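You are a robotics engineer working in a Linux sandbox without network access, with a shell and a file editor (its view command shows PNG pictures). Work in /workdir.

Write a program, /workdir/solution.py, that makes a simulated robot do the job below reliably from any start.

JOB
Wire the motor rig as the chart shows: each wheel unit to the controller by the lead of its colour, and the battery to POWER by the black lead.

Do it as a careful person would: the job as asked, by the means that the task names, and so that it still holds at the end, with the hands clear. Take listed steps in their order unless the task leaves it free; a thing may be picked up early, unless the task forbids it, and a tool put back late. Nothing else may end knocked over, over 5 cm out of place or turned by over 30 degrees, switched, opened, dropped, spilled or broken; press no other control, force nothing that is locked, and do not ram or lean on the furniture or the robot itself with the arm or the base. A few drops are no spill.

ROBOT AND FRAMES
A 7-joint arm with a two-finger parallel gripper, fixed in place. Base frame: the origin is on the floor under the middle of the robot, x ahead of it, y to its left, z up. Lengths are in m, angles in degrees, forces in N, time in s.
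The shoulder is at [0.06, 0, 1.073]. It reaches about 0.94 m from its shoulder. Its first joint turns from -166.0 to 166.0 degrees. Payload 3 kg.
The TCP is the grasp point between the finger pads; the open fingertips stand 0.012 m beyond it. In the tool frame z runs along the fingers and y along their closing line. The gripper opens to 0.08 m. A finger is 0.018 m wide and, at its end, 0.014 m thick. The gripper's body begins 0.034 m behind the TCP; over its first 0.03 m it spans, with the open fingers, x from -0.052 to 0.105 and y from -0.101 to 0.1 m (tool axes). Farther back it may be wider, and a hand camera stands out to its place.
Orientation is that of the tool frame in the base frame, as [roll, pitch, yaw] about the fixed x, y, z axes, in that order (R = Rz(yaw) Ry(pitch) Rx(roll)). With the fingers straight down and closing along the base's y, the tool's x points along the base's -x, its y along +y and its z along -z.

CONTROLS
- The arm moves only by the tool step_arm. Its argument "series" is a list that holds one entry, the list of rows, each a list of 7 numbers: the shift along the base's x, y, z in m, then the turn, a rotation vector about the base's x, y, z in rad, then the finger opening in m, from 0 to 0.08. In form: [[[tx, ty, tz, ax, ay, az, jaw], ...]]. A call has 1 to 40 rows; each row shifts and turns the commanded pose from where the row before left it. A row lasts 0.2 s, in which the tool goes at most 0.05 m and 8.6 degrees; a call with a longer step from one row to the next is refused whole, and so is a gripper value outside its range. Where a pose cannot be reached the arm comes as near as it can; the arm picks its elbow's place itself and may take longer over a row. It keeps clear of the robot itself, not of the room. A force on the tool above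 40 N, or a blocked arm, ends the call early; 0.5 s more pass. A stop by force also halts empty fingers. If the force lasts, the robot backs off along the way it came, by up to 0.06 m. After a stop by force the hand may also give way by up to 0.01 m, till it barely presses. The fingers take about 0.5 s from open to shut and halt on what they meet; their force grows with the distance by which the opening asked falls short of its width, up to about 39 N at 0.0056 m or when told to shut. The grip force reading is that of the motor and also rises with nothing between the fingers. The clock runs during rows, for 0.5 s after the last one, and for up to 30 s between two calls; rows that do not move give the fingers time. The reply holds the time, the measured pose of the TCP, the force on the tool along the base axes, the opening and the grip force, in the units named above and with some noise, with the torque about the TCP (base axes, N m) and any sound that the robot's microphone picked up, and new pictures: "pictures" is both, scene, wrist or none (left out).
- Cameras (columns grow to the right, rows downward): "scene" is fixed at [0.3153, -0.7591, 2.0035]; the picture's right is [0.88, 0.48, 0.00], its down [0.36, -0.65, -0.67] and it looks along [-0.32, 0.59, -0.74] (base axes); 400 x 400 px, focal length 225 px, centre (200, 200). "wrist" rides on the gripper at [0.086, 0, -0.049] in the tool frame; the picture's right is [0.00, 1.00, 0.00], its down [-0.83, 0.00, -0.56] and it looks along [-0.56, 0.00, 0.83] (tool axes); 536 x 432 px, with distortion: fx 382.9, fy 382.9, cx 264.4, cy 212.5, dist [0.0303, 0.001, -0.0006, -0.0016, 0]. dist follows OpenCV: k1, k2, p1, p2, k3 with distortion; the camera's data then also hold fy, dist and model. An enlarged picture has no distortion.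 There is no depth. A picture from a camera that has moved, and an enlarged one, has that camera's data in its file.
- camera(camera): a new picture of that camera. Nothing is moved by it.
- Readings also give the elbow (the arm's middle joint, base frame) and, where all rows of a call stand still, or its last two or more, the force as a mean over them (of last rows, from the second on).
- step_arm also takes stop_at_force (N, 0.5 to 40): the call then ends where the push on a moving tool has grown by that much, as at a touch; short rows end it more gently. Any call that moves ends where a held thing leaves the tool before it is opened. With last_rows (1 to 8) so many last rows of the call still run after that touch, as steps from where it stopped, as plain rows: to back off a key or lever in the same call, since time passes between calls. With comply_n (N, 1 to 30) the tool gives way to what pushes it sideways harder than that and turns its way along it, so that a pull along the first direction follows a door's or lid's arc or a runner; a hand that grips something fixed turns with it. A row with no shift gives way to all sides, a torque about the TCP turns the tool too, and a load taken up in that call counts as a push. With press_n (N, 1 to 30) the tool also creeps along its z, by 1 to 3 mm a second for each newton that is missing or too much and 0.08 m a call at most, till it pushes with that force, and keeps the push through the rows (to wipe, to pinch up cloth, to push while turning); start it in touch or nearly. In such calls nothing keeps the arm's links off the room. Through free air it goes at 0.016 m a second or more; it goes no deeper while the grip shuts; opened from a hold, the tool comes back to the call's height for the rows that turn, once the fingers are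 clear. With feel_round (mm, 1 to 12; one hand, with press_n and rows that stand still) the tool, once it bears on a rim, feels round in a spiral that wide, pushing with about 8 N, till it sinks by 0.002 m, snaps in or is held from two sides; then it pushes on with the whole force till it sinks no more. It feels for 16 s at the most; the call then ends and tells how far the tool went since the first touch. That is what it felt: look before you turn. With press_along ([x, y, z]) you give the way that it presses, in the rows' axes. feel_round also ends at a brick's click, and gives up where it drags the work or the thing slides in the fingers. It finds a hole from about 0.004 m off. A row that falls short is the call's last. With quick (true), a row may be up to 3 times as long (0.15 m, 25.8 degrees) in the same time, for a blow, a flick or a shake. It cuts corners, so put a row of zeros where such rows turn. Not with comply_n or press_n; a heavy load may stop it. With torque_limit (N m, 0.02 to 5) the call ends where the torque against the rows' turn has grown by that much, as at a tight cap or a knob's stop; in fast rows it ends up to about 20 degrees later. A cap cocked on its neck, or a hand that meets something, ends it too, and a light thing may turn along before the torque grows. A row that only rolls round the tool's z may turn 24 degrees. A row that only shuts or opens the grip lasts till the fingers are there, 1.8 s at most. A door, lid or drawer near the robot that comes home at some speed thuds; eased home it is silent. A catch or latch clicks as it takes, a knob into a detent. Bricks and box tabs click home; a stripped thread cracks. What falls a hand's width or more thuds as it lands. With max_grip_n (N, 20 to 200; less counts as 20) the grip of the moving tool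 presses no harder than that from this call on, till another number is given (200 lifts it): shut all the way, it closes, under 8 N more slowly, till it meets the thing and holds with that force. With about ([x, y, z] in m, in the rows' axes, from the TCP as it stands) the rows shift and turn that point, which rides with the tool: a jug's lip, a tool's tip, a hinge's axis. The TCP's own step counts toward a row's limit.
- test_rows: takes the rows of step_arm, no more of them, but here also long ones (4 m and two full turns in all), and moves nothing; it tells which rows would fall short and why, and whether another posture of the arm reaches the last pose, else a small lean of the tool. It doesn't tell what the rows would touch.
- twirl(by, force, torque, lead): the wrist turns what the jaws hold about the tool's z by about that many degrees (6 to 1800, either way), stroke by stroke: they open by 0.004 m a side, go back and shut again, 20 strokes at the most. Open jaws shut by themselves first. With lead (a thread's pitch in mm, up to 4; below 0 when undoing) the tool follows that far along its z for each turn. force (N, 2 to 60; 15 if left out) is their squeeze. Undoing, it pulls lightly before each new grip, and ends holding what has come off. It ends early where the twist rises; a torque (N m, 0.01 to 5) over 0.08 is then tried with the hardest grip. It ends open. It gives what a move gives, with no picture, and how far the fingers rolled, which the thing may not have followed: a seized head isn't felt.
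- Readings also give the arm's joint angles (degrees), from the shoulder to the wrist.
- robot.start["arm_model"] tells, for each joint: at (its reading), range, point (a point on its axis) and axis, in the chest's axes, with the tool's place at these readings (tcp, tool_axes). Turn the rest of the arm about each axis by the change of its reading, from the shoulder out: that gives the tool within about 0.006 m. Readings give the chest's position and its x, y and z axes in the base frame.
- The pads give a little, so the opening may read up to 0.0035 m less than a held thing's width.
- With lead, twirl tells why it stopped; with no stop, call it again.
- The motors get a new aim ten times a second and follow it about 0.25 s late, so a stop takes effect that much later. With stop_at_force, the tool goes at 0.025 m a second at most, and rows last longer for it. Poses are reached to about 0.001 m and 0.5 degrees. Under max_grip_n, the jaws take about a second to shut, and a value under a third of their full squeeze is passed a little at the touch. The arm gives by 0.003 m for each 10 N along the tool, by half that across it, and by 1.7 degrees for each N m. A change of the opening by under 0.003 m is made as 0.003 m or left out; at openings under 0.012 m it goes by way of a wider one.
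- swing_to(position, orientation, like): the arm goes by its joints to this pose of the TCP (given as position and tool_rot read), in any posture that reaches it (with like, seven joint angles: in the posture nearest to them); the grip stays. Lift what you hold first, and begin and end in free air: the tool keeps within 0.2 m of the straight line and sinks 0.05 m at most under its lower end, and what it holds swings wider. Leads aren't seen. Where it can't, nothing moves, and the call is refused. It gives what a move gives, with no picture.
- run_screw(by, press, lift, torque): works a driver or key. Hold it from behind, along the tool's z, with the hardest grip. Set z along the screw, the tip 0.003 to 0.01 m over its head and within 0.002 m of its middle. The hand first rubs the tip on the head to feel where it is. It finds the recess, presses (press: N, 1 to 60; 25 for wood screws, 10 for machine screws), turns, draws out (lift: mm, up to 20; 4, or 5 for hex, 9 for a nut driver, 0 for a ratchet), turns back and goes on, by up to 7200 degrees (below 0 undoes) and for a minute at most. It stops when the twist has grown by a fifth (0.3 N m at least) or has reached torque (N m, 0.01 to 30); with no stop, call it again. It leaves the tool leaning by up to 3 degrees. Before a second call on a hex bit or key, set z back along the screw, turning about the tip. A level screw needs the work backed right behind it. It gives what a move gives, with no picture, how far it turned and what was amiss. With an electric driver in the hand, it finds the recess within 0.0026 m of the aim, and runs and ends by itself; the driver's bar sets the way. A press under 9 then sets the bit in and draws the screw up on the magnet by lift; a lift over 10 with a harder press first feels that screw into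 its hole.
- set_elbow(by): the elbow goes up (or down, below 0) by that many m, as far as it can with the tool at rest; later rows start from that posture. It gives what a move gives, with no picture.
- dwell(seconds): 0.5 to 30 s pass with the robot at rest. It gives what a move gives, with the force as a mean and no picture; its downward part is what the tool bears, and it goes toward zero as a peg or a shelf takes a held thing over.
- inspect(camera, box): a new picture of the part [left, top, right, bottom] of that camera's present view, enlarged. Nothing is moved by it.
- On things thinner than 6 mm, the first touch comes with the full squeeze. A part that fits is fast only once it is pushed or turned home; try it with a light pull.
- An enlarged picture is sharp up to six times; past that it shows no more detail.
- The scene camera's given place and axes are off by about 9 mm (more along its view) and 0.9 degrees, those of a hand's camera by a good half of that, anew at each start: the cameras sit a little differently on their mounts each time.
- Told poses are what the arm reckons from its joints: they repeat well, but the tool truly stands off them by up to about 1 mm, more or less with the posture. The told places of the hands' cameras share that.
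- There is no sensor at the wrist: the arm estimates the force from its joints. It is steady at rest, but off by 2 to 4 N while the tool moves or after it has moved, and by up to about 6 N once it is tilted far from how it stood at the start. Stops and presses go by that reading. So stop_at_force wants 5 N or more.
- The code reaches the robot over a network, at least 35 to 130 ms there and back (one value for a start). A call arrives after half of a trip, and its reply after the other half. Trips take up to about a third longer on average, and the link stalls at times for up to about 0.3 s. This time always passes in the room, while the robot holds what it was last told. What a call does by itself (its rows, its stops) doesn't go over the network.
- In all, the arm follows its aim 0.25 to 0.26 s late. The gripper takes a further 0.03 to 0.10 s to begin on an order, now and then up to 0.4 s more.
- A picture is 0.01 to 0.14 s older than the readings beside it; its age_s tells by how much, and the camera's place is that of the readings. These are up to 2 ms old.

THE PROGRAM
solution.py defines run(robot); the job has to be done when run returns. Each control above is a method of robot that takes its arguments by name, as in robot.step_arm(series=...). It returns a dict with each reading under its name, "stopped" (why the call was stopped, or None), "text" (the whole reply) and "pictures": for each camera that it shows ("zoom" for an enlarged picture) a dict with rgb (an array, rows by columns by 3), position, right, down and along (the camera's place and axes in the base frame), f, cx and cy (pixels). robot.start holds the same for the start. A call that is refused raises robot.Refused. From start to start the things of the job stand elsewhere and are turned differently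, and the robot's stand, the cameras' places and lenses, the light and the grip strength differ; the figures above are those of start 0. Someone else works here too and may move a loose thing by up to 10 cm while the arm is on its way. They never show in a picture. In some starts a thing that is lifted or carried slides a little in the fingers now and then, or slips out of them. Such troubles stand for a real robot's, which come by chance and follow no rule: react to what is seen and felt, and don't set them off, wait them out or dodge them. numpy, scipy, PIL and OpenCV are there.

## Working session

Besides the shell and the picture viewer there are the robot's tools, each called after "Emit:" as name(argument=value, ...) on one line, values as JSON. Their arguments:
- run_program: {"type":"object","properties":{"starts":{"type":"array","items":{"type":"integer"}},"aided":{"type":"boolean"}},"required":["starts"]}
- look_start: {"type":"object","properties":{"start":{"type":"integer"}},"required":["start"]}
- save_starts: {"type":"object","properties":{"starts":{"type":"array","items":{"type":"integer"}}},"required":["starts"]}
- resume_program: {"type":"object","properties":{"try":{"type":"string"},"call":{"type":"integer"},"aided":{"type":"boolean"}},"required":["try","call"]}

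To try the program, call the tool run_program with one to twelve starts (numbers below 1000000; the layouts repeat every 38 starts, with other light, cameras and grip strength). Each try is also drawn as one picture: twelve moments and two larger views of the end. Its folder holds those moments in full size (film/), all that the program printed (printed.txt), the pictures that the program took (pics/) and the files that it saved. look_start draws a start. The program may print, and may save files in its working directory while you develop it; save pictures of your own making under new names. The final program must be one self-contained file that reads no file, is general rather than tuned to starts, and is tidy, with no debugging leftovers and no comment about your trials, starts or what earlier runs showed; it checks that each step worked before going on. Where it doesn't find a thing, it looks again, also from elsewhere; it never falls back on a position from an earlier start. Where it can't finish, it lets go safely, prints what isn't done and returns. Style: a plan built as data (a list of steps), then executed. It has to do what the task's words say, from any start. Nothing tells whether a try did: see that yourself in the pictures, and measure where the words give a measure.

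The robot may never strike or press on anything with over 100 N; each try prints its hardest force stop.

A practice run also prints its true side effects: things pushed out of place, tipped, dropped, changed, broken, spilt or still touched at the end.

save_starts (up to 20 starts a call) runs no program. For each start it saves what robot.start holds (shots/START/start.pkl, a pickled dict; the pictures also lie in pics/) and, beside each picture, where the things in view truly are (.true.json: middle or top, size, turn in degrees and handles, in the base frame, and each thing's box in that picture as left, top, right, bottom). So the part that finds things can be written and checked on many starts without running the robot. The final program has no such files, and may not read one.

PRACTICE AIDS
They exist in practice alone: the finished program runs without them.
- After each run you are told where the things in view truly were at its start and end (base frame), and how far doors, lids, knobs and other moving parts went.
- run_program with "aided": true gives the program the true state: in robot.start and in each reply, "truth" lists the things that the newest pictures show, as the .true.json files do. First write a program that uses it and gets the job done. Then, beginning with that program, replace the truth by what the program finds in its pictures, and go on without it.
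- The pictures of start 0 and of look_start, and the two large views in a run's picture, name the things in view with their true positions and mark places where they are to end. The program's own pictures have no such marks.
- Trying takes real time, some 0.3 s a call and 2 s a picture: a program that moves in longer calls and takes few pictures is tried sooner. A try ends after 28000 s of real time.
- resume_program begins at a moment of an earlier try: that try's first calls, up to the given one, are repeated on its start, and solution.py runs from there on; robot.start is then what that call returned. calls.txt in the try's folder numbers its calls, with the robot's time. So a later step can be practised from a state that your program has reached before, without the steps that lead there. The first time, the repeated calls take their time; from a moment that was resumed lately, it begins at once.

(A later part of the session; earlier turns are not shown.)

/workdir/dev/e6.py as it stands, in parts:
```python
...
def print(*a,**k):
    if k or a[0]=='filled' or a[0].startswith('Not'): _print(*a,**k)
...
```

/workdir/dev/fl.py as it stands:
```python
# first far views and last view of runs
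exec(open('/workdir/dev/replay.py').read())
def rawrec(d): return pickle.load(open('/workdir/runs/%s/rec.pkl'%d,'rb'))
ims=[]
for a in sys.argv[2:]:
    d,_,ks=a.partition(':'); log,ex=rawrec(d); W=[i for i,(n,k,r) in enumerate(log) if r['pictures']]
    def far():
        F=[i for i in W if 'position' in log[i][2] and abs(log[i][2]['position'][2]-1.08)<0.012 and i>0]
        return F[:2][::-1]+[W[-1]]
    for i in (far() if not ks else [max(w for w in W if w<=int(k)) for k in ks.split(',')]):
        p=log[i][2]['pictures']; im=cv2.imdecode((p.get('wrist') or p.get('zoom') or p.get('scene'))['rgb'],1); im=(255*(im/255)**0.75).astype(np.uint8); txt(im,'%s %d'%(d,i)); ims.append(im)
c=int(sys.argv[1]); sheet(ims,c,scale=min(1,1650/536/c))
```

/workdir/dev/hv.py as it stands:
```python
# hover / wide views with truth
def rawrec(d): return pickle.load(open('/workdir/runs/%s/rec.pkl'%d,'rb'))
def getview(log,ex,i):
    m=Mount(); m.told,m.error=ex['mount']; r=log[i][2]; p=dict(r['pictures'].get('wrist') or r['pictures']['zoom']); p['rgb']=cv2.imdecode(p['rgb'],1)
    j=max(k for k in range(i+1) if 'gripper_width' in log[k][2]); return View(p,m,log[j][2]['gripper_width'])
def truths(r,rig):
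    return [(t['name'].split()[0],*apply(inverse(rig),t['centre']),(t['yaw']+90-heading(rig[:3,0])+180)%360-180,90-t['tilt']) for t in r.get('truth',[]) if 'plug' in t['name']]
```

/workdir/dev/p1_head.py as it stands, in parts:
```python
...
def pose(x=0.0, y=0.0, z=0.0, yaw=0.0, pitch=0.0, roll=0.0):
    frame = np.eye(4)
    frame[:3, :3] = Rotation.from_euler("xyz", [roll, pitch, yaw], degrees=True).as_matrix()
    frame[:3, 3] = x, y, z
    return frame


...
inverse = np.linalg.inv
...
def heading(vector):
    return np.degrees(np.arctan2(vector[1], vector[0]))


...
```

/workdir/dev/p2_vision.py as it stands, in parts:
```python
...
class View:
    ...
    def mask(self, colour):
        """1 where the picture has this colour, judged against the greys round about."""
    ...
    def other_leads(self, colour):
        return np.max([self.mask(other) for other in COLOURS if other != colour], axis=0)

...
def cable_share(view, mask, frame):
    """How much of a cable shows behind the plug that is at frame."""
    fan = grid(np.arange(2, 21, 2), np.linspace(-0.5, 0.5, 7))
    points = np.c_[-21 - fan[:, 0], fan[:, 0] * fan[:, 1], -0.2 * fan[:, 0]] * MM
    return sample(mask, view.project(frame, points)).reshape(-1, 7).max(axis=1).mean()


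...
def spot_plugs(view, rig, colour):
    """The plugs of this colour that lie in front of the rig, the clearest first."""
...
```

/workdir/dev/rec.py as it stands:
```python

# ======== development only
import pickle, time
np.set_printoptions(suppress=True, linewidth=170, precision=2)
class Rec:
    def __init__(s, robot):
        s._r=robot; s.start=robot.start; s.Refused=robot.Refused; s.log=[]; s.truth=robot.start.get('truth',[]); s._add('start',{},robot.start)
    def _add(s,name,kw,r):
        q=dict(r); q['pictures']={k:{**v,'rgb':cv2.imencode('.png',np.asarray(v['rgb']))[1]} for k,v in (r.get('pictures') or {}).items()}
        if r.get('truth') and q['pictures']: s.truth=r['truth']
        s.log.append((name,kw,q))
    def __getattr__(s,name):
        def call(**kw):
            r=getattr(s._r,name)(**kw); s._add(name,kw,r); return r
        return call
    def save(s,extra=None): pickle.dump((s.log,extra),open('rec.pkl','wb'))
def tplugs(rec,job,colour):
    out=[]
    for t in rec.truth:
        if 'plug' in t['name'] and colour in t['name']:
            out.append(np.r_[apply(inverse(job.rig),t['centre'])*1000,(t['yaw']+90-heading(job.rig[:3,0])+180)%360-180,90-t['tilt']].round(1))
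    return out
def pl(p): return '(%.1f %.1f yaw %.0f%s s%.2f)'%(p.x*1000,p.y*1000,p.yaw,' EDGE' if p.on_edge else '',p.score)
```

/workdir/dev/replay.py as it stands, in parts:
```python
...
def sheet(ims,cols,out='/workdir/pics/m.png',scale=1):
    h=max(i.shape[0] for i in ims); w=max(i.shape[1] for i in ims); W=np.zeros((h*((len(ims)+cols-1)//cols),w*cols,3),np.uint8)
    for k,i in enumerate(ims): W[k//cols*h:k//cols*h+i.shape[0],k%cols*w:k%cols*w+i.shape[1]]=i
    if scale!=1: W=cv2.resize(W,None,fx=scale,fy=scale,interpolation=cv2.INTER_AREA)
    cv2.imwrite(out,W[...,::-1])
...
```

Emit:
run_program(starts=[38,39,40,41,42,43,44,45,46,57], aided=true)

```text
start 38: the program ran to its end; ended at 287 s after 159 calls; force stops 0; side effects: none; picture: runs/015_start38/film.png
truly, at the start (base frame, m): red motor lead middle [0.341, 0.488, 0.743]; green motor lead middle [0.43, 0.39, 0.743]; blue motor lead middle [0.233, 0.652, 0.743]; black power lead middle [0.578, 0.309, 0.743]; black power plug middle [0.707, 0.342, 0.747], turned -54.0 degrees
truly, at the end (base frame, m): red motor lead middle [0.375, 0.577, 0.755]; red motor plug middle [0.423, 0.699, 0.78], turned -45.0 degrees; red motor plug middle [0.498, 0.624, 0.78], turned -45.0 degrees; green motor lead middle [0.521, 0.498, 0.783]; green motor plug middle [0.53, 0.592, 0.78], turned -46.0 degrees; green motor plug middle [0.669, 0.451, 0.78], turned -47.0 degrees; blue motor lead middle [0.386, 0.595, 0.763]; blue motor plug middle [0.352, 0.77, 0.78], turned -45.0 degrees; blue motor plug middle [0.563, 0.559, 0.78], turned -45.0 degrees; black power lead middle [0.592, 0.369, 0.759]; black power plug middle [0.596, 0.527, 0.78], turned -45.0 degrees; black power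 plug middle [0.748, 0.374, 0.78], turned -45.0 degrees
filled 8 0:RANDOM 117:search2 140:POP | 0.0 1.0 0.5 2.0 0.0 0.2 0.0 0.0

start 39: the program ran to its end; ended at 284 s after 160 calls; force stops 0; side effects: none; picture: runs/015_start39/film.png
truly, at the start (base frame, m): red motor lead middle [0.265, 0.38, 0.743]; red motor plug middle [0.335, 0.494, 0.747], turned -54.0 degrees; red motor plug middle [0.394, 0.413, 0.747], turned -54.0 degrees; green motor lead middle [0.337, 0.255, 0.744]; green motor plug middle [0.414, 0.364, 0.747], turned -56.0 degrees; green motor plug middle [0.468, 0.277, 0.747], turned -52.0 degrees; black power lead middle [0.444, 0.228, 0.743]; black power plug middle [0.508, 0.345, 0.747], turned -51.0 degrees; black power plug middle [0.572, 0.268, 0.747], turned -51.0 degrees
truly, at the end (base frame, m): red motor lead middle [0.311, 0.429, 0.757]; red motor plug middle [0.352, 0.558, 0.78], turned -45.0 degrees; red motor plug middle [0.427, 0.483, 0.78], turned -45.0 degrees; green motor lead middle [0.445, 0.301, 0.759]; green motor plug middle [0.46, 0.45, 0.78], turned -45.0 degrees; green motor plug middle [0.6, 0.31, 0.78], turned -45.0 degrees; blue motor lead middle [0.317, 0.452, 0.762]; blue motor plug middle [0.282, 0.628, 0.78], turned -45.0 degrees; blue motor plug middle [0.492, 0.418, 0.78], turned -45.0 degrees; black power lead middle [0.519, 0.23, 0.758]; black power plug middle [0.525, 0.385, 0.78], turned -45.0 degrees; black power plug middle [0.678, 0.232, 0.78], turned -45.0 degrees
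filled 8 0:RANDOM 137:search2 | 0.5 0.0 0.5 1.2 0.0 0.0 -0.8 1.5

start 40: the program ran to its end; ended at 299 s after 172 calls; force stops 0; side effects: none; picture: runs/015_start40/film.png
truly, at the start (base frame, m): red motor lead middle [0.163, 0.528, 0.743]; red motor plug middle [0.255, 0.625, 0.747], turned -66.0 degrees; red motor plug middle [0.296, 0.534, 0.747], turned -66.0 degrees; green motor lead middle [0.293, 0.362, 0.743]; green motor plug middle [0.354, 0.481, 0.747], turned -49.0 degrees; green motor plug middle [0.42, 0.406, 0.747], turned -49.0 degrees; blue motor lead middle [0.069, 0.471, 0.738]; blue motor plug middle [0.125, 0.591, 0.747], turned -48.0 degrees; blue motor plug middle [0.194, 0.517, 0.747], turned -46.0 degrees; black power lead middle [0.409, 0.313, 0.743]; black power plug middle [0.493, 0.417, 0.747], turned -61.0 degrees; black power plug middle [0.541, 0.329, 0.747], turned -61.0 degrees
truly, at the end (base frame, m): red motor lead middle [0.227, 0.582, 0.758]; red motor plug middle [0.281, 0.699, 0.78], turned -45.0 degrees; red motor plug middle [0.356, 0.624, 0.78], turned -45.0 degrees; green motor lead middle [0.375, 0.465, 0.775]; green motor plug middle [0.389, 0.592, 0.78], turned -45.0 degrees; green motor plug middle [0.528, 0.452, 0.78], turned -48.0 degrees; blue motor lead middle [0.245, 0.594, 0.764]; blue motor plug middle [0.211, 0.77, 0.78], turned -45.0 degrees; blue motor plug middle [0.421, 0.559, 0.78], turned -46.0 degrees; black power lead middle [0.451, 0.369, 0.759]; black power plug middle [0.454, 0.527, 0.78], turned -45.0 degrees; black power plug middle [0.607, 0.374, 0.78], turned -45.0 degrees
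filled 8 0:RANDOM | 0.2 0.5 1.0 2.3 0.5 0.5 0.2 1.2

start 41: the program ran to its end; ended at 950 s after 424 calls; force stops 0; side effects: none; picture: runs/015_start41/film.png
truly, at the start (base frame, m): red motor lead middle [0.309, 0.356, 0.743]; green motor lead middle [0.398, 0.274, 0.743]; green motor plug middle [0.462, 0.393, 0.747], turned -50.0 degrees; green motor plug middle [0.524, 0.315, 0.747], turned -51.0 degrees; blue motor lead middle [0.115, 0.461, 0.743]; black power lead middle [0.32, 0.254, 0.745]; black power plug middle [0.429, 0.337, 0.747], turned -71.0 degrees; black power plug middle [0.451, 0.239, 0.749], turned -74.0 degrees
truly, at the end (base frame, m): red motor lead middle [0.281, 0.461, 0.756]; red motor plug middle [0.317, 0.593, 0.78], turned -45.0 degrees; red motor plug middle [0.392, 0.518, 0.78], turned -44.0 degrees; green motor lead middle [0.404, 0.364, 0.765]; green motor plug middle [0.425, 0.485, 0.78], turned -44.0 degrees; green motor plug middle [0.565, 0.345, 0.78], turned -45.0 degrees; blue motor lead middle [0.276, 0.494, 0.761]; blue motor plug middle [0.246, 0.664, 0.78], turned -45.0 degrees; blue motor plug middle [0.455, 0.452, 0.78], turned -48.0 degrees; black power lead middle [0.489, 0.376, 0.782]; black power plug middle [0.489, 0.421, 0.78], turned 13.0 degrees; black power plug middle [0.64, 0.27, 0.78], turned -55.0 degrees
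Not done: the blue lead to the controller, the black lead to the battery.
filled 6 0:RANDOM 87:POP 95:feel 106:plug does not click in 123:plug has to be turned fi 132:plug has to be turned fi 141:plug has to be turned fi 158:feel 180:search3 202:another lead is caught i 225:POP 248:not every plug is home 255:search6 259:fingers missed plug 275:no loose green plug is t 278:search2 282:fingers missed plug 289:search6 293:fingers missed plug 298:search4 302:plug has to be turned fi 303:POP 316:another lead is caught i 324:search3 328:plug has to be turned fi 337:plug has to be turned fi 363:search2 396:not every plug is home 399:search2 422:not every plug is home | 0.8 0.8 3.0 2.5 -0.2 1.0 - -

start 42: the program ran to its end; ended at 345 s after 184 calls; force stops 0; side effects: none; picture: runs/015_start42/film.png
truly, at the start (base frame, m): red motor lead middle [0.278, 0.48, 0.743]; red motor plug middle [0.348, 0.594, 0.747], turned -54.0 degrees; red motor plug middle [0.408, 0.514, 0.747], turned -54.0 degrees; green motor lead middle [0.47, 0.326, 0.743]; green motor plug middle [0.481, 0.459, 0.747], turned -27.0 degrees; green motor plug middle [0.571, 0.414, 0.747], turned -27.0 degrees; blue motor lead middle [0.183, 0.632, 0.743]; black power lead middle [0.596, 0.185, 0.743]; black power plug middle [0.563, 0.315, 0.747], turned -8.0 degrees; black power plug middle [0.662, 0.301, 0.747], turned -8.0 degrees
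truly, at the end (base frame, m): red motor lead middle [0.299, 0.585, 0.755]; red motor plug middle [0.352, 0.699, 0.78], turned -46.0 degrees; red motor plug middle [0.427, 0.624, 0.78], turned -45.0 degrees; green motor lead middle [0.448, 0.439, 0.758]; green motor plug middle [0.459, 0.591, 0.78], turned -45.0 degrees; green motor plug middle [0.6, 0.452, 0.78], turned -45.0 degrees; blue motor lead middle [0.318, 0.595, 0.758]; blue motor plug middle [0.281, 0.77, 0.78], turned -45.0 degrees; blue motor plug middle [0.492, 0.559, 0.78], turned -45.0 degrees; black power lead middle [0.53, 0.414, 0.792]; black power plug middle [0.525, 0.527, 0.78], turned 170.0 degrees; black power plug middle [0.677, 0.374, 0.78], turned -48.0 degrees
filled 8 0:RANDOM 150:POP 154:not every plug is home 161:search2 | 0.5 1.0 1.0 1.0 0.5 0.2 0.5 1.2

start 43: the program ran to its end; ended at 446 s after 230 calls; force stops 1, the hardest at 60 N; side effects: none; picture: runs/015_start43/film.png
truly, at the start (base frame, m): red motor lead middle [0.262, 0.408, 0.743]; red motor plug middle [0.336, 0.52, 0.747], turned -56.0 degrees; red motor plug middle [0.393, 0.437, 0.747], turned -56.0 degrees; green motor lead middle [0.383, 0.348, 0.743]; green motor plug middle [0.452, 0.466, 0.747], turned -56.0 degrees; green motor plug middle [0.508, 0.384, 0.747], turned -56.0 degrees; blue motor lead middle [0.171, 0.502, 0.743]; blue motor plug middle [0.17, 0.635, 0.747], turned -21.0 degrees; blue motor plug middle [0.263, 0.599, 0.747], turned -21.0 degrees; black power lead middle [0.53, 0.227, 0.743]; black power plug middle [0.64, 0.303, 0.747], turned -78.0 degrees; black power plug middle [0.662, 0.205, 0.747], turned -78.0 degrees
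truly, at the end (base frame, m): red motor lead middle [0.319, 0.493, 0.762]; red motor plug middle [0.353, 0.628, 0.78], turned -42.0 degrees; red motor plug middle [0.427, 0.553, 0.78], turned -44.0 degrees; green motor lead middle [0.454, 0.363, 0.757]; green motor plug middle [0.459, 0.521, 0.78], turned -45.0 degrees; green motor plug middle [0.6, 0.381, 0.78], turned -45.0 degrees; blue motor lead middle [0.352, 0.518, 0.767]; blue motor plug middle [0.281, 0.699, 0.78], turned -45.0 degrees; blue motor plug middle [0.51, 0.43, 0.747], turned -49.0 degrees; black power lead middle [0.522, 0.297, 0.752]; black power plug middle [0.503, 0.468, 0.747], turned -16.0 degrees; black power plug middle [0.678, 0.303, 0.78], turned -45.0 degrees
Not done: the blue lead to the controller, the black lead to the controller.
filled 6 0:RANDOM 152:in row 4: the force on the tool passed i 153:POP 158:not every plug is home 165:search2 185:search2 187:POP 189:fingers missed plug 200:fingers missed plug 206:fingers missed plug 212:fingers missed plug 218:fingers missed plug 224:fingers missed plug 228:not every plug is home | - - 1.0 0.5 1.0 0.5 0.2 0.8

start 44: the program crashed; ended at 1101 s after 467 calls; force stops 0; side effects: none; picture: runs/015_start44/film.png
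truly, at the start (base frame, m): red motor lead middle [0.346, 0.493, 0.743]; red motor plug middle [0.397, 0.617, 0.747], turned -45.0 degrees; red motor plug middle [0.468, 0.546, 0.747], turned -45.0 degrees; green motor lead middle [0.343, 0.445, 0.744]; green motor plug middle [0.419, 0.555, 0.747], turned -57.0 degrees; green motor plug middle [0.473, 0.471, 0.747], turned -57.0 degrees; blue motor lead middle [0.224, 0.61, 0.743]; blue motor plug middle [0.346, 0.664, 0.747], turned -44.0 degrees; black power lead middle [0.406, 0.261, 0.742]; black power plug middle [0.467, 0.381, 0.747], turned -49.0 degrees; black power plug middle [0.533, 0.305, 0.747], turned -49.0 degrees
truly, at the end (base frame, m): red motor lead middle [0.399, 0.496, 0.758]; red motor plug middle [0.463, 0.589, 0.78], turned -45.0 degrees; red motor plug middle [0.363, 0.587, 0.75], turned 19.0 degrees; green motor lead middle [0.48, 0.408, 0.759]; blue motor lead middle [0.354, 0.558, 0.76]; blue motor plug middle [0.317, 0.734, 0.78], turned -45.0 degrees; black power lead middle [0.555, 0.335, 0.757]; wiring chart middle [0.664, 0.712, 0.873], turned -45.0 degrees
slid too far in 205:search4 236:no loose red plug is to  249:no loose red plug is to  264:no loose red plug is to  280:no loose red plug is to  296:no loose red plug is to  312:no loose red plug is to  317:not every plug is home 330:no loose red plug is to  346:no loose red plug is to  362:no loose red plug is to  378:no loose red plug is to  394:no loose red plug is to  411:no loose red plug is to  421:no loose blue plug is to 422:press 436:not every plug is home 451:no loose red plug is to  453:search2 459:plug has slid too far in | 0.2 0.5 0.2 0.8 0.2 1.2 1.5 -
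Traceback (most recent call last):
  File "solution.py", line 1366, in run
    _run(rec); job.arm.look()
    ~~~~^^^^^
  File "solution.py", line 1280, in run
    wired = any(execute(wiring_plan(job), robot) for _ in range(ROUNDS))
  File "solution.py", line 1280, in <genexpr>
    wired = any(execute(wiring_plan(job), robot) for _ in range(ROUNDS))
                ~~~~~~~^^^^^^^^^^^^^^^^^^^^^^^^^
  File "solution.py", line 1265, in execute
    step.action(attempt)
    ~~~~~~~~~~~^^^^^^^^^
  File "solution.py", line 1320, in g
    try: r=f(*a,**k)
           ~^^^^^^^^
  File "solution.py", line 1208, in connect
    self.pick(socket, attempt)
    ~~~~~~~~~^^^^^^^^^^^^^^^^^
  File "solution.py", line 1320, in g
    try: r=f(*a,**k)
           ~^^^^^^^^
  File "solution.py", line 1059, in pick
    plug = self.locate(socket)
  File "solution.py", line 1320, in g
    try: r=f(*a,**k)
           ~^^^^^^^^
  File "solution.py", line 1032, in locate
    found = self.note_plugs(self.look_from(over @ hand(-0.01, 0, TRAVEL_HEIGHT)))[colour]
                            ~~~~~~~~~~~~~~^^^^^^^^^^^^^^^^^^^^^^^^^^^^^^^^^^^^^^
  File "solution.py", line 996, in look_from
    return self.arm.look(self.rig @ place, jaw=LOOK_JAW)
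           ~~~~~~~~~~~~~^^^^^^^^^^^^^^^^^^^^^^^^^^^^^^^^
  File "solution.py", line 879, in look
    self.move(*goals, rest=2, look=True, **options)
    ~~~~~~~~~^^^^^^^^^^^^^^^^^^^^^^^^^^^^^^^^^^^^^^
  File "solution.py", line 1324, in g
    if after: after(r,*a)
              ~~~~~^^^^^^
  File "solution.py", line 1347, in mv
    if arm.reading['time_s']>LIMIT: raise SystemError('too long')
                                    ^^^^^^^^^^^^^^^^^^^^^^^^^^^^^
SystemError: too long

start 45: the program ran to its end; ended at 354 s after 192 calls; force stops 0; side effects: none; picture: runs/015_start45/film.png
truly, at the start (base frame, m): red motor lead middle [0.235, 0.396, 0.743]; red motor plug middle [0.276, 0.539, 0.747], turned -23.0 degrees; red motor plug middle [0.336, 0.454, 0.747], turned -33.0 degrees; green motor lead middle [0.375, 0.351, 0.744]; green motor plug middle [0.425, 0.473, 0.747], turned -39.0 degrees; green motor plug middle [0.497, 0.407, 0.747], turned -48.0 degrees; blue motor lead middle [0.125, 0.569, 0.743]; blue motor plug middle [0.182, 0.69, 0.747], turned -47.0 degrees; blue motor plug middle [0.25, 0.617, 0.747], turned -47.0 degrees; black power lead middle [0.367, 0.297, 0.743]; black power plug middle [0.428, 0.416, 0.747], turned -47.0 degrees; black power plug middle [0.493, 0.341, 0.747], turned -49.0 degrees
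truly, at the end (base frame, m): red motor lead middle [0.273, 0.537, 0.758]; red motor plug middle [0.317, 0.664, 0.78], turned -45.0 degrees; red motor plug middle [0.392, 0.589, 0.78], turned -45.0 degrees; green motor lead middle [0.412, 0.405, 0.758]; green motor plug middle [0.425, 0.556, 0.78], turned -45.0 degrees; green motor plug middle [0.565, 0.416, 0.78], turned -45.0 degrees; blue motor lead middle [0.282, 0.557, 0.764]; blue motor plug middle [0.246, 0.734, 0.78], turned -45.0 degrees; blue motor plug middle [0.457, 0.524, 0.78], turned -45.0 degrees; black power lead middle [0.486, 0.333, 0.758]; black power plug middle [0.49, 0.491, 0.78], turned -45.0 degrees; black power plug middle [0.643, 0.339, 0.78], turned -45.0 degrees
filled 8 103:DROPlift 105:plug slipped out of fing 110:search2 115:DROPcarry 117:plug slipped out of fing 145:DROP45 147:plug slipped out of fing | 0.5 0.2 0.8 0.5 0.8 0.5 0.2 1.0

start 46: the program ran to its end; ended at 407 s after 233 calls; force stops 0; side effects: none; picture: runs/015_start46/film.png
truly, at the start (base frame, m): red motor lead middle [0.323, 0.413, 0.743]; red motor plug middle [0.342, 0.546, 0.747], turned -30.0 degrees; red motor plug middle [0.428, 0.496, 0.747], turned -30.0 degrees; green motor lead middle [0.485, 0.31, 0.743]; green motor plug middle [0.503, 0.442, 0.747], turned -30.0 degrees; green motor plug middle [0.59, 0.393, 0.747], turned -30.0 degrees; blue motor lead middle [0.229, 0.589, 0.743]; blue motor plug middle [0.256, 0.719, 0.747], turned -34.0 degrees; blue motor plug middle [0.339, 0.664, 0.747], turned -34.0 degrees; black power lead middle [0.591, 0.145, 0.743]; black power plug middle [0.554, 0.273, 0.747], turned -6.0 degrees; black power plug middle [0.654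, 0.263, 0.747], turned -6.0 degrees
truly, at the end (base frame, m): red motor lead middle [0.344, 0.536, 0.758]; red motor plug middle [0.388, 0.664, 0.78], turned -45.0 degrees; red motor plug middle [0.463, 0.589, 0.78], turned -45.0 degrees; green motor lead middle [0.482, 0.406, 0.758]; green motor plug middle [0.495, 0.556, 0.78], turned -45.0 degrees; green motor plug middle [0.635, 0.416, 0.78], turned -45.0 degrees; blue motor lead middle [0.352, 0.557, 0.764]; blue motor plug middle [0.317, 0.734, 0.78], turned -45.0 degrees; blue motor plug middle [0.528, 0.524, 0.78], turned -45.0 degrees; black power lead middle [0.555, 0.336, 0.76]; black power plug middle [0.561, 0.491, 0.78], turned -45.0 degrees; black power plug middle [0.713, 0.339, 0.78], turned -45.0 degrees
filled 8 31:DROPcarry 33:plug slipped out of fing 59:DROPlift 61:plug slipped out of fing 69:DROPlift 71:plug slipped out of fing 81:DROP45 83:plug slipped out of fing 104:aside 191:DROPcarry 193:plug slipped out of fing 202:DROPcarry 204:plug slipped out of fing 209:search2 | 0.2 0.2 -0.2 1.0 0.5 0.2 -0.2 0.5

start 57: the program ran to its end; ended at 531 s after 311 calls; force stops 0; side effects: none; picture: runs/015_start57/film.png
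truly, at the start (base frame, m): red motor lead middle [0.304, 0.478, 0.743]; red motor plug middle [0.324, 0.61, 0.747], turned -31.0 degrees; red motor plug middle [0.41, 0.558, 0.747], turned -31.0 degrees; green motor lead middle [0.33, 0.398, 0.744]; green motor plug middle [0.333, 0.531, 0.747], turned -23.0 degrees; green motor plug middle [0.425, 0.492, 0.747], turned -22.0 degrees; black power lead middle [0.486, 0.339, 0.743]; black power plug middle [0.504, 0.471, 0.747], turned -30.0 degrees; black power plug middle [0.591, 0.422, 0.747], turned -30.0 degrees
truly, at the end (base frame, m): red motor lead middle [0.31, 0.57, 0.758]; red motor plug middle [0.352, 0.699, 0.78], turned -45.0 degrees; red motor plug middle [0.427, 0.624, 0.78], turned -45.0 degrees; green motor lead middle [0.449, 0.438, 0.758]; green motor plug middle [0.46, 0.591, 0.78], turned -45.0 degrees; green motor plug middle [0.6, 0.451, 0.78], turned -45.0 degrees; blue motor lead middle [0.316, 0.594, 0.764]; blue motor plug middle [0.282, 0.77, 0.78], turned -45.0 degrees; blue motor plug middle [0.492, 0.559, 0.78], turned -45.0 degrees; black power lead middle [0.522, 0.369, 0.758]; black power plug middle [0.525, 0.527, 0.78], turned -45.0 degrees; black power plug middle [0.678, 0.374, 0.78], turned -45.0 degrees
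filled 8 13:DROPcarry 15:plug slipped out of fing 24:DROPcarry 26:plug slipped out of fing 34:DROPlift 36:plug slipped out of fing 65:DROPface 67:plug slipped out of fing 76:DROPcarry 78:plug slipped out of fing 107:DROPface 109:plug slipped out of fing 121:DROPface 123:plug slipped out of fing 152:DROP45 154:plug slipped out of fing 163:DROPcarry 165:plug slipped out of fing 170:search2 176:DROP45 178:plug slipped out of fing 242:DROP45 244:plug slipped out of fing 271:DROPcarry 273:plug slipped out of fing 282:DROPcarry 284:plug slipped out of fing | 0.2 -0.2 0.5 1.0 0.5 0.5 0.2 2.0
```

```bash
cd /workdir/dev && cat ../runs/015_start44/printed.txt | head -1 | cut -c1-700; grep -v "^\[[0-9]*\]        " ../runs/015_start44/log.txt | awk -F'[][]' '($2>=190 && $2<=228)||($2>=410 && $2<=423)||($2>=451)' | cut -c1-170; python3 fl.py 3 015_start44:222,223,224,227,453,459
```

```text
filled 7 43:aside 101:feel 109:DROPface 111:plug slipped out of fing 122:DROPface 124:plug slipped out of fing 132:in row 5: the held thing left the tool;  141:DROPcarry 143:plug slipped out of fing 177:feel 189:search5 195:plug has slid too far in 205:search4 236:no loose red plug is to  249:no loose red plug is to  264:no loose red plug is to  280:no loose red plug is to  296:no loose red plug is to  312:no loose red plug is to  317:not every plug is home 330:no loose red plug is to  346:no loose red plug is to  362:no loose red plug is to  378:no loose red plug is to  394:no loose red plug is to  411:no loose red plug is to  421:no loose blue plug is to 422:press 436:not every plug is hom
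[193]   picked 0.0187 41.8 [  0.56   0.   -10.82   5.61   0.     0.  ] cover 0.00
[195]   TROUBLE in present the plug has slid too far in the fingers
[195] CONNECT red lead to the controller 1
[195]   LAY DOWN
[198]     STOP stopped in row 11: the force on the tool changed by as much as was asked; the commanded pose now lies on the row's line, as far along as the tool got
[202]   saw red (-67.1 83.6 yaw 12 s0.95) (-116.7 -7.4 yaw 61 s0.86) [-67.4  83.7 -32.9  12.    0. ] [-118.2   -6.9  -27.9   63.    -4. ]
[203]   saw red [-67.4  83.7 -32.9  12.    0. ] [-118.2   -6.9  -27.9   63.    -4. ]
[204]   saw red (-67.2 84.2 yaw 9 s0.86) [-67.4  83.7 -32.9  12.    0. ] [-118.2   -6.9  -27.9   63.    -4. ]
[205]   saw red (-67.1 83.8 yaw 12 s0.96) [-67.4  83.7 -32.9  12.    0. ] [-118.2   -6.9  -27.9   63.    -4. ]
[209]   picked 0.019 42.1 [  2.14   0.   -10.42  -0.     0.     0.  ] cover 0.00
[211]   hold [  2.25  -0.08 -10.1   -0.11   0.03  -0.12] err [ 0.01 -0.56  0.4 ] -0.2 yaw 1.0
[222] CONNECT red lead to the wheel unit 0
[223]   saw red (-118.9 -6.5 yaw 64 EDGE s0.75) [-12.9  70.3   0.1   0.    0. ] [-118.2   -6.9  -28.9   64.    -5. ]
[224]   saw red [-12.9  70.3   0.1   0.    0. ] [-118.2   -6.9  -28.9   64.    -5. ]
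[225]   saw red [-12.9  70.3   0.1   0.    0. ]
[226]   saw red (-116.6 -5.7 yaw 64 s0.83) [-12.9  70.3   0.1   0.    0. ] [-118.2   -6.9  -28.9   64.    -5. ]
[227]   saw red [-12.9  70.3   0.1   0.    0. ] [-118.2   -6.9  -28.9   64.    -5. ]
[228]   saw red [-12.9  70.3   0.1   0.    0. ]
[410]   saw red (-116.4 -7.0 yaw 61 EDGE s0.83) [-12.9  70.3   0.1   0.    0. ] [-118.2   -6.9  -28.9   64.    -5. ]
[411]   saw red [-12.9  70.3   0.1   0.    0. ] [-118.2   -6.9  -28.9   64.    -5. ]
[411]   TROUBLE in locate no loose red plug is to be seen
[411] CONNECT blue lead to the wheel unit 0
[413]   saw blue [-12.9 -21.7   0.1   0.    0. ]
[414]   saw blue [-12.9 -21.7   0.1   0.    0. ]
[415]   saw blue [-13.7 276.    0.1   1.    0. ] [-12.9 -21.7   0.1   0.    0. ]
[416]   saw blue [-13.7 276.    0.1   1.    0. ]
[417]   saw blue [-13.7 276.    0.1   1.    0. ]
[418]   saw blue [-13.7 276.    0.1   1.    0. ] [-12.9 -21.7   0.1   0.    0. ]
[419]   saw blue [-13.7 276.    0.1   1.    0. ]
[420]   saw blue [-12.9 -21.7   0.1   0.    0. ]
[421]   saw blue [-13.7 276.    0.1   1.    0. ] [-12.9 -21.7   0.1   0.    0. ]
[421]   TROUBLE in locate no loose blue plug is to be seen
[421] CONNECT blue lead to the wheel unit 1
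[422]   PRESS HOME 0.00075
[451]   saw red [-12.9  70.3   0.1   0.    0. ] [-118.2   -6.9  -28.9   63.    -5. ]
[451]   TROUBLE in locate no loose red plug is to be seen
[451] CONNECT red lead to the wheel unit 1
[452]   saw red (-118.4 -6.2 yaw 65 EDGE s0.81) [-12.9  70.3   0.1   0.    0. ] [-118.2   -6.9  -28.9   63.    -5. ]
[453]   saw red (-115.3 -4.8 yaw 43 s0.59) [-12.9  70.3   0.1   0.    0. ] [-118.2   -6.9  -28.9   63.    -5. ]
[457]   picked 0.019 42.2 [  1.81   0.   -12.23  -0.11   0.     0.  ] cover 0.00
[459]   TROUBLE in present the plug has slid too far in the fingers
[459] CONNECT red lead to the wheel unit 2
[459]   LAY DOWN
[464]     heard thud
[466]   saw red (-85.4 139.9 yaw 77 EDGE s0.76) [-12.9  70.3   0.1   0.    0. ] [-85.1 139.5 -29.9  64.   15. ]
```

View /workdir/pics/m.png

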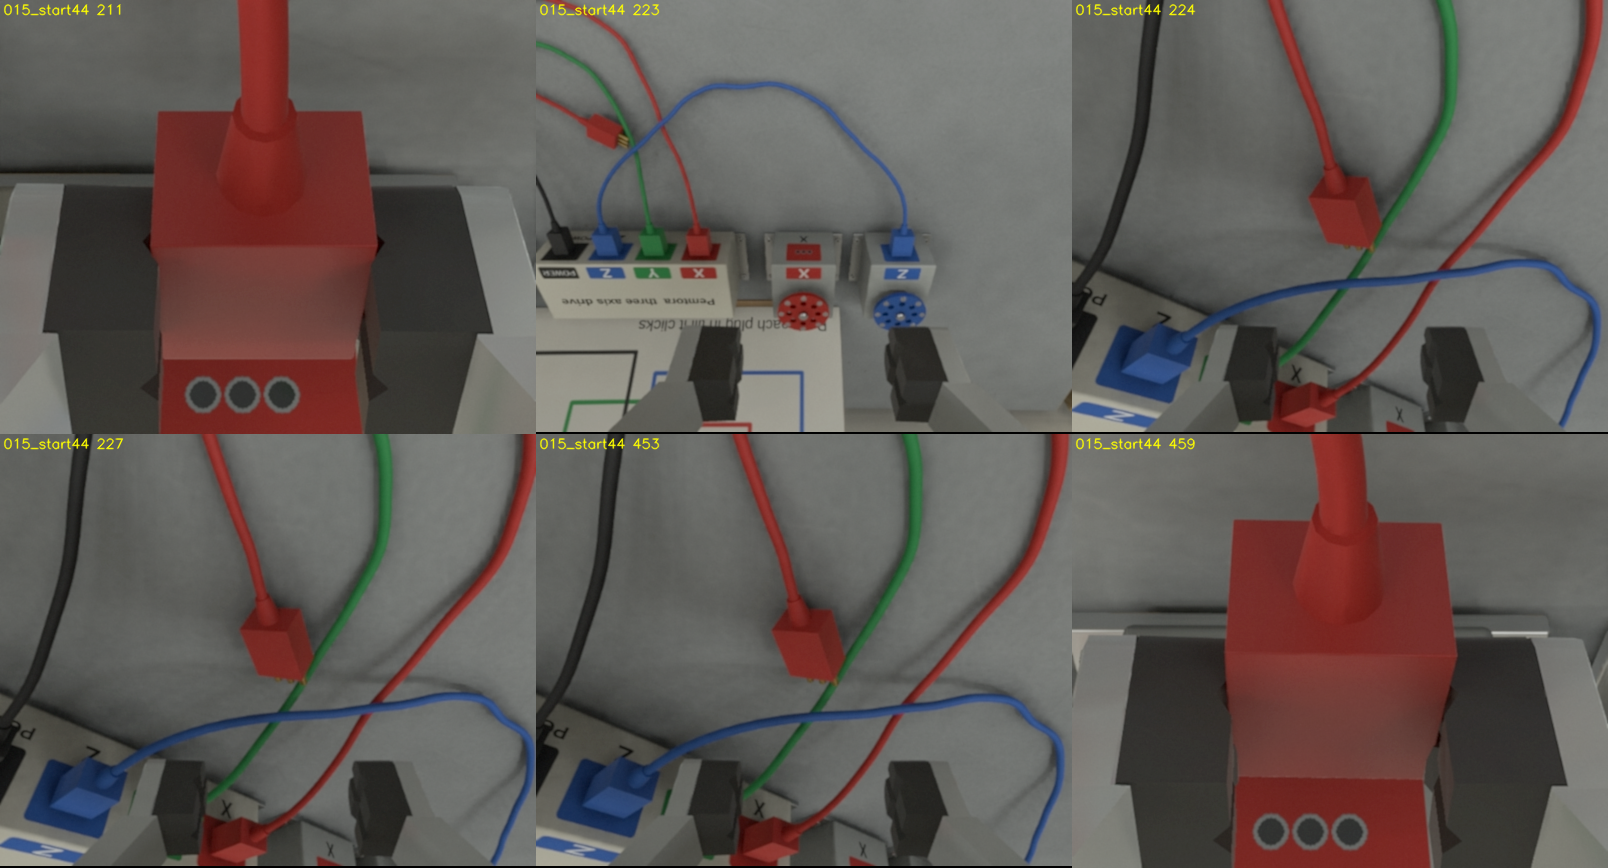

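```bash
cd /workdir/dev && cat > t7.py <<'E'
exec(open('/workdir/dev/replay.py').read()); exec(open('/workdir/dev/hv.py').read())
ims=[]
for a in sys.argv[1:]:
    d,i,c=a.split(':'); log,ex=rawrec(d); v=getview(log,ex,int(i)); rig=ex['rig']
    r0=refine_plug
    def refine_plug(v,r,p): q=r0(v,r,p); print('  ',pl(p),'->',pl(q),'tail %.2f'%cable_share(v,v.mask(c),r@q.frame)); return q
    print(a); P=spot_plugs(v,rig,c); refine_plug=r0; print(' =',*map(pl,P))
    ims+=[v.rgb.astype(np.uint8),(np.dstack([v.mask(c),v.other_leads(c),0.4*v.unhidden])*255).astype(np.uint8)]
sheet(ims,4,scale=0.75)
E
python3 t7.py 015_start44:224:red 015_start44:412:blue
```

```text
015_start44:224:red
   (-116.0 -3.5 yaw 60 s0.81) -> (-115.2 -4.4 yaw 43 s0.62) tail 0.29
   (-116.5 -4.5 yaw -113 s0.80) -> (-117.9 -3.3 yaw -123 s0.59) tail 0.30
   (-118.5 -7.0 yaw -94 EDGE s0.76) -> (-119.9 -7.6 yaw -95 EDGE s0.57) tail 0.00
   (-118.5 -6.0 yaw 86 EDGE s0.73) -> (-119.8 -6.6 yaw 85 EDGE s0.56) tail 0.00
   (-115.5 -2.5 yaw 71 s0.76) -> (-117.7 -1.8 yaw 61 s0.55) tail 1.00
   (-116.0 -4.0 yaw -109 s0.78) -> (-118.1 -2.6 yaw -119 s0.56) tail 0.29
   (-118.0 -4.0 yaw 93 EDGE s0.71) -> (-119.8 -6.7 yaw 85 EDGE s0.52) tail 0.00
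   (-117.0 -4.0 yaw -95 EDGE s0.71) -> (-117.1 -6.7 yaw -78 EDGE s0.58) tail 0.00
 =
015_start44:412:blue
 =
```

View /workdir/pics/m.png

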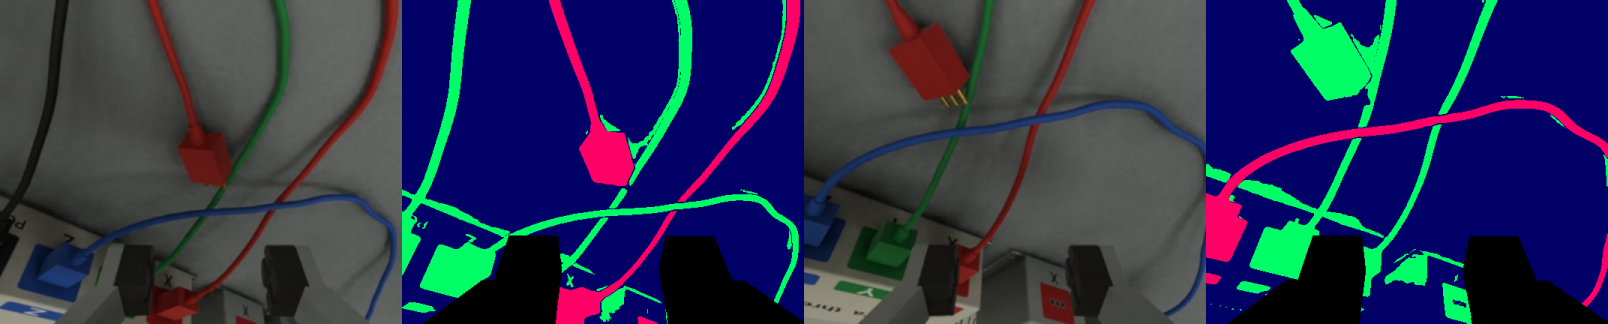

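```bash
cd /workdir/dev && cat > j.py <<'E'
exec(open('/workdir/dev/replay.py').read()); exec(open('/workdir/dev/hv.py').read())
log,ex=rawrec(sys.argv[1]); rig=ex['rig']; last=None
for i,(n,k,r) in enumerate(log):
    if 'position' not in r: continue
    T=inverse(rig)@pose(*r['position'],*r['tool_rot'][::-1])
    miss=0 if last is None else np.linalg.norm(np.array(r['position'])-last-np.array(k['series'][0])[:,:3].sum(0)); last=np.array(r['position'])
    if (len(sys.argv)>2 and int(sys.argv[2])<=i<=int(sys.argv[3])) or (len(sys.argv)==2 and miss>0.012 and not r['stopped']): print(i,(T[:3,3]*1000).round(),'yaw %.0f'%heading(-T[:3,0]),'miss %.0f'%(miss*1000),np.round(r['joint angles']),r['gripper_width'],(r['stopped'] or '')[:60],[x for x in r if x not in log[5][2]])
if len(sys.argv)>4: print(log[int(sys.argv[4])][2]['text']); print(log[0][2]['arm_model']['range'])
E
python3 j.py 015_start44 | tail -22; python3 j.py 015_start44 410 413 412
```

```text
358 [-121.   53.   57.] yaw 38 miss 377 [ 164.  -99.  -91.  114. -100.   84.   15.] 0.04  ['out of reach, approached as far as the arm can']
363 [-142.   61.  126.] yaw 27 miss 171 [164. -82. -90. 118. -85.  80.  29.] 0.04  ['out of reach, approached as far as the arm can']
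365 [-146.   72.   88.] yaw 35 miss 353 [164. -93. -90. 119. -95.  84.  22.] 0.04  ['out of reach, approached as far as the arm can']
369 [-106.   32.   56.] yaw 34 miss 161 [ 164.  -98.  -91.  111. -100.   85.   16.] 0.04  ['out of reach, approached as far as the arm can']
370 [-107.   32.   57.] yaw 34 miss 306 [ 164.  -98.  -91.  112. -100.   85.   16.] 0.04  ['out of reach, approached as far as the arm can']
371 [-107.   30.   62.] yaw 30 miss 78 [ 164.  -99.  -90.  112. -100.   86.   20.] 0.04  ['out of reach, approached as far as the arm can']
373 [-121.   52.   57.] yaw 38 miss 378 [164. -97. -92. 114. -99.  83.  15.] 0.04  ['out of reach, approached as far as the arm can']
379 [-143.   62.  127.] yaw 27 miss 170 [164. -83. -89. 118. -86.  82.  30.] 0.04  ['out of reach, approached as far as the arm can']
381 [-146.   73.   88.] yaw 35 miss 352 [164. -93. -90. 119. -95.  84.  22.] 0.04  ['out of reach, approached as far as the arm can']
385 [-105.   31.   56.] yaw 34 miss 162 [164. -97. -92. 111. -98.  84.  16.] 0.04  ['out of reach, approached as far as the arm can']
386 [-106.   32.   57.] yaw 34 miss 306 [164. -98. -91. 112. -99.  85.  16.] 0.04  ['out of reach, approached as far as the arm can']
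387 [-106.   31.   62.] yaw 30 miss 78 [ 164.  -99.  -90.  112. -100.   86.   20.] 0.04  ['out of reach, approached as far as the arm can']
389 [-120.   53.   57.] yaw 38 miss 377 [ 164.  -99.  -91.  115. -100.   84.   15.] 0.04  ['out of reach, approached as far as the arm can']
395 [-145.   64.  129.] yaw 26 miss 167 [164. -80. -90. 118. -84.  79.  30.] 0.04  ['out of reach, approached as far as the arm can']
397 [-146.   72.   88.] yaw 35 miss 353 [164. -94. -90. 118. -95.  85.  22.] 0.04  ['out of reach, approached as far as the arm can']
401 [-106.   32.   57.] yaw 34 miss 160 [ 164.  -99.  -90.  112. -100.   85.   16.] 0.04  ['out of reach, approached as far as the arm can']
402 [-107.   32.   58.] yaw 34 miss 306 [ 164.  -99.  -90.  112. -100.   85.   16.] 0.04  ['out of reach, approached as far as the arm can']
404 [-108.   12.  105.] yaw 3 miss 39 [164. -89. -89. 111. -90.  87.  46.] 0.04  ['out of reach, approached as far as the arm can']
406 [-121.   52.   58.] yaw 38 miss 377 [ 164.  -99.  -91.  114. -100.   84.   15.] 0.04  ['out of reach, approached as far as the arm can']
412 [-108.   45.   51.] yaw 36 miss 242 [ 164.  -98.  -92.  113. -101.   81.   16.] 0.04  ['out of reach, approached as far as the arm can']
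413 [-110.   47.   53.] yaw 35 miss 308 [ 164.  -99.  -92.  113. -102.   82.   17.] 0.04  ['out of reach, approached as far as the arm can']
414 [-111.   49.   55.] yaw 35 miss 434 [ 164.  -98.  -92.  114. -101.   82.   17.] 0.04  ['out of reach, approached as far as the arm can']
410 [-300.  177.  250.] yaw -0 miss 0 [164. -58. -75. 131. -56.  80.  71.] 0.04  []
411 [-123.  -14.   42.] yaw 45 miss 1 [ 158.  -77. -104.  116.  -85.   62.    2.] 0.04  []
412 [-108.   45.   51.] yaw 36 miss 242 [ 164.  -98.  -92.  113. -101.   81.   16.] 0.04  ['out of reach, approached as far as the arm can']
413 [-110.   47.   53.] yaw 35 miss 308 [ 164.  -99.  -92.  113. -102.   82.   17.] 0.04  ['out of reach, approached as far as the arm can']
time_s: 964.8
position: [0.4139, 0.504, 0.8309]
tool_rot: [179.9, 10.0, -99.4]
contact_force: [-0.3, -1.0, -1.4]
torque: [0.18, -0.1, 0.0]
gripper_width: 0.04
grasp_force: 0.1
joint angles: [163.6, -97.8, -92.5, 113.0, -100.8, 81.1, 16.3]
elbow: [0.383, -0.009, 1.027]
out of reach, approached as far as the arm can: row 2 (row 2: joint 1, 2 at its end (1 is at the shoulder); short by 0.014 m and 2.0 degrees)
joints allow a turn about the tool's z of: [100.0, -220.0]
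chest position: [0.0, -0.0001, 1.0731]
chest axes: [[1.0, 0.0, 0.0], [0.0, 1.0, 0.0], [0.0, 0.0, 1.0]]
[[-164.0, 164.0], [-99.0, 99.0], [-164.0, 164.0], [6.0, 174.0], [-164.0, 164.0], [-33.0, 179.0], [-209.0, 119.0]]
```

```bash
cd /workdir/dev && cat > el.py <<'E'
exec(open('/workdir/dev/replay.py').read()); exec(open('/workdir/dev/hv.py').read())
for d in [p.split('/')[-1] for a in sys.argv[1:] for p in sorted(glob.glob('/workdir/runs/'+a))]:
    log,ex=rawrec(d); S=np.array([0.06,0,1.073]); out=[]; J=[]; oor=[]
    for i,(n,k,r) in enumerate(log):
        if 'elbow' not in r: continue
        u=np.array(r['position'])-S; u[2]=0; u/=np.linalg.norm(u); e=np.array(r['elbow'])-S
        out.append(np.cross(u,e)[2]); J.append(r['joint angles'])
        if 'out of reach' in r['text']: oor.append(i)
    out=np.array(out)*100; J=np.array(J)
    print(d,out[::len(out)//10].round().astype(int),'max %.0f'%abs(out).max(),'j1',J[:,0].min(),J[:,0].max(),'j4min',J[:,3].min(),'oor',oor[:4])
E
python3 el.py '014*' '015*'; python3 j.py 015_start44 222 240
```

```text
014_start1 [0 3 4 5 4 4 3 3 4 3 4] max 7 j1 29.0 101.6 j4min 106.0 oor []
014_start11 [ 0  5  5  5  4  4  4  4 10  2  3] max 10 j1 25.1 84.8 j4min 57.9 oor []
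014_start12 [ 0  6  8  6  6  5  4  5  5  5 -2] max 8 j1 35.3 90.2 j4min 79.3 oor []
014_start13 [2 3 6 2 2 2 1 1 2 3 1] max 7 j1 36.4 97.9 j4min 67.2 oor []
014_start14 [ 0 -2 -3 -4 -3 -3 -4 -3 -2 -1] max 11 j1 8.7 68.5 j4min 56.3 oor []
014_start15 [0 3 4 3 3 4 3 2 3 1 3] max 6 j1 27.8 88.1 j4min 71.5 oor []
014_start16 [ 0  7  6  7  7  7  6  7  6  7 -3] max 13 j1 38.6 113.5 j4min 79.4 oor []
014_start17 [ 0 -2 -1 -2  1 -4  2  1  0 -5 -2] max 5 j1 3.7 72.8 j4min 77.0 oor []
014_start18 [0 3 3 1 3 2 4 3 3 4 3] max 9 j1 33.0 117.6 j4min 91.1 oor []
014_start6 [ 0 -1 -2 -1 -2 -2 -2 -1  1 -1  1] max 8 j1 15.2 70.6 j4min 58.2 oor []
014_start8 [ 0 -1 -1 -2 -1 -1 -1 -6 -7  0  0] max 8 j1 -2.2 81.0 j4min 75.7 oor []
014_start9 [0 4 5 6 5 3 1 3 4 3 3] max 6 j1 24.8 82.0 j4min 73.9 oor []
015_start38 [ 0 -3  0 -3 -3 -3 -2 -3 -3 -4  0] max 5 j1 8.6 71.8 j4min 56.4 oor []
015_start39 [-1  5  9  8  5  5  4  5  6  4  4] max 9 j1 35.3 110.4 j4min 105.6 oor []
015_start40 [7 3 0 2 3 0 3 1 5 4 1] max 7 j1 34.2 99.4 j4min 68.0 oor []
015_start41 [ 0  1  0 -5 -2 -4 -8  2  1  4] max 20 j1 -15.1 128.9 j4min 99.9 oor []
015_start42 [0 3 4 4 4 4 2 3 3 6 0] max 7 j1 19.7 89.5 j4min 66.8 oor []
015_start43 [ 2  7  5  7  6  5  6  6 11  5 -4] max 11 j1 40.0 98.5 j4min 86.7 oor []
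015_start44 [  0   4   3   3  -2   4 -28 -27 -27   9  13] max 29 j1 35.6 163.9 j4min 54.8 oor [255, 256, 258, 260]
015_start45 [0 6 6 5 5 5 4 6 7 1 5] max 8 j1 43.4 101.1 j4min 84.0 oor []
015_start46 [0 4 4 6 6 3 4 6 3 1 2] max 7 j1 19.5 87.3 j4min 76.3 oor []
015_start57 [0 3 1 3 4 4 5 5 6 5 4] max 8 j1 37.2 95.9 j4min 44.7 oor []
222 [-15.  70.  71.] yaw -0 miss 1 [63. 40. -8. 96.  6. 35.  8.] 0.027  []
223 [-170.  176.  250.] yaw 0 miss 1 [ 76.  10.  -8. 112.   2.  58.  22.] 0.04  []
224 [-126.  -14.   42.] yaw 45 miss 0 [ 50.  28.   0. 123.  18.  22. -56.] 0.04  []
225 [-219.  376.  250.] yaw 0 miss 1 [91. 22. -6. 95.  2. 63. 40.] 0.04  []
226 [-219.  -24.  250.] yaw 0 miss 1 [ 69.  -6. -19. 132.  -2.  54.   6.] 0.04  []
227 [-123.  -14.   42.] yaw 45 miss 0 [ 59.  29.  -9. 122.  26.  24. -62.] 0.04  []
228 [-49. 176. 100.] yaw 0 miss 1 [ 83.  43. -23.  88.  19.  53.   9.] 0.04  []
229 [-99. 326. 140.] yaw 20 miss 0 [ 92.  42. -20.  81.  15.  59.   4.] 0.04  []
230 [-99.  25. 140.] yaw -20 miss 1 [ 83.  27. -32. 110.  19.  48.  16.] 0.04  []
231 [-124.  -15.   42.] yaw 45 miss 1 [ 61.  29. -11. 122.  29.  25. -64.] 0.04  []
232 [-99. 419. 140.] yaw 0 miss 1 [ 94.  56. -20.  57.  18.  69.  31.] 0.04  []
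233 [-100. -124.  140.] yaw 0 miss 1 [ 70.  26. -33. 111.  19.  48. -19.] 0.04  []
234 [-125.  -11.   43.] yaw 45 miss 1 [ 63.  29. -13. 122.  30.  25. -64.] 0.04  []
235 [-300.  176.  251.] yaw 0 miss 0 [ 95. -10. -20. 135.  -4.  54.  33.] 0.04  []
236 [-125.  -14.   42.] yaw 45 miss 0 [ 64.  29. -14. 122.  32.  25. -66.] 0.04  []
237 [-170.  176.  251.] yaw 0 miss 1 [ 97.  11. -30. 112.   7.  58.  19.] 0.04  []
238 [-125.  -13.   42.] yaw 45 miss 0 [ 65.  29. -15. 122.  32.  25. -66.] 0.04  []
239 [-221.  378.  250.] yaw -0 miss 1 [110.  24. -28.  95.  12.  64.  34.] 0.04  []
240 [-220.  -22.  250.] yaw 0 miss 1 [ 96.  -9. -46. 132.  -8.  54.  10.] 0.04  []
```

```bash
cd /workdir/dev && grep -v "^\[[0-9]*\]        " ../runs/015_start43/log.txt | awk -F'[][]' '($2>=133 && $2<=166)||($2>=183 && $2<=206)' | cut -c1-190; python3 fl.py 3 015_start43:140,151,153,185,198,999
```

```text
[134] CONNECT green lead to the controller 0
[135]   saw green (-56.8 -10.5 yaw -4 s0.83) [-57.7 -10.6 -33.3  -4.    0. ] [ -13.2 -175.3   -0.3   -0.     0. ]
[139]   picked 0.0191 34.8 [  1.74   0.   -10.46   0.1    0.     0.  ] cover 0.00
[141]   hold [  1.77  -0.04 -10.63   0.05   0.08   0.15] err [-0.19  0.05  0.21] -0.0 yaw -0.0
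[152]   TROUBLE in move the arm was stopped in row 4: the force on the tool passed its limit at 60 N (the readings are from after the stop); the commanded pose is now the measured one
[153]     heard pop, pop
[158]   TROUBLE in check not every plug is home
[158] CONNECT blue lead to the wheel unit 0
[164]   saw blue (-130.9 123.2 yaw 49 s0.93) [-131.2  122.4  -32.4   48.     3. ]
[165]   saw blue (-130.7 123.5 yaw 48 s0.85) [-131.2  122.4  -32.4   48.     3. ]
[184]   saw blue (-32.3 -91.6 yaw -175 s0.68) [-13.7 275.1  -0.4  -0.    0. ] [-31.6 -91.9 -33.3   5.   -1. ]
[185]   saw blue (-31.3 -91.9 yaw 4 s0.70) [-13.7 275.1  -0.4  -0.    0. ] [-31.6 -91.9 -33.3   5.   -1. ]
[187]     STOP stopped in row 7: the force on the tool changed by as much as was asked; the commanded pose now lies on the row's line, as far along as the tool got
[187]     heard pop
[189]   TROUBLE in pick the fingers missed the plug
[189] CONNECT blue lead to the controller 1
[196]   saw blue (-41.3 -77.5 yaw -4 s0.84) [-13.7 275.1  -0.4  -0.    0. ] [-42.2 -77.  -33.3  -4.    0. ]
[198]     STOP stopped in row 7: the force on the tool changed by as much as was asked; the commanded pose now lies on the row's line, as far along as the tool got
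[200]   TROUBLE in pick the fingers missed the plug
[200] CONNECT blue lead to the controller 2
[202]   saw blue (-41.4 -77.4 yaw -4 s0.76) [-13.7 275.1  -0.4  -0.    0. ] [-42.2 -77.  -33.3  -4.    0. ]
[204]     STOP stopped in row 8: the force on the tool changed by as much as was asked; the commanded pose now lies on the row's line, as far along as the tool got
[206]   TROUBLE in pick the fingers missed the plug
[206] CONNECT blue lead to the controller 3
```

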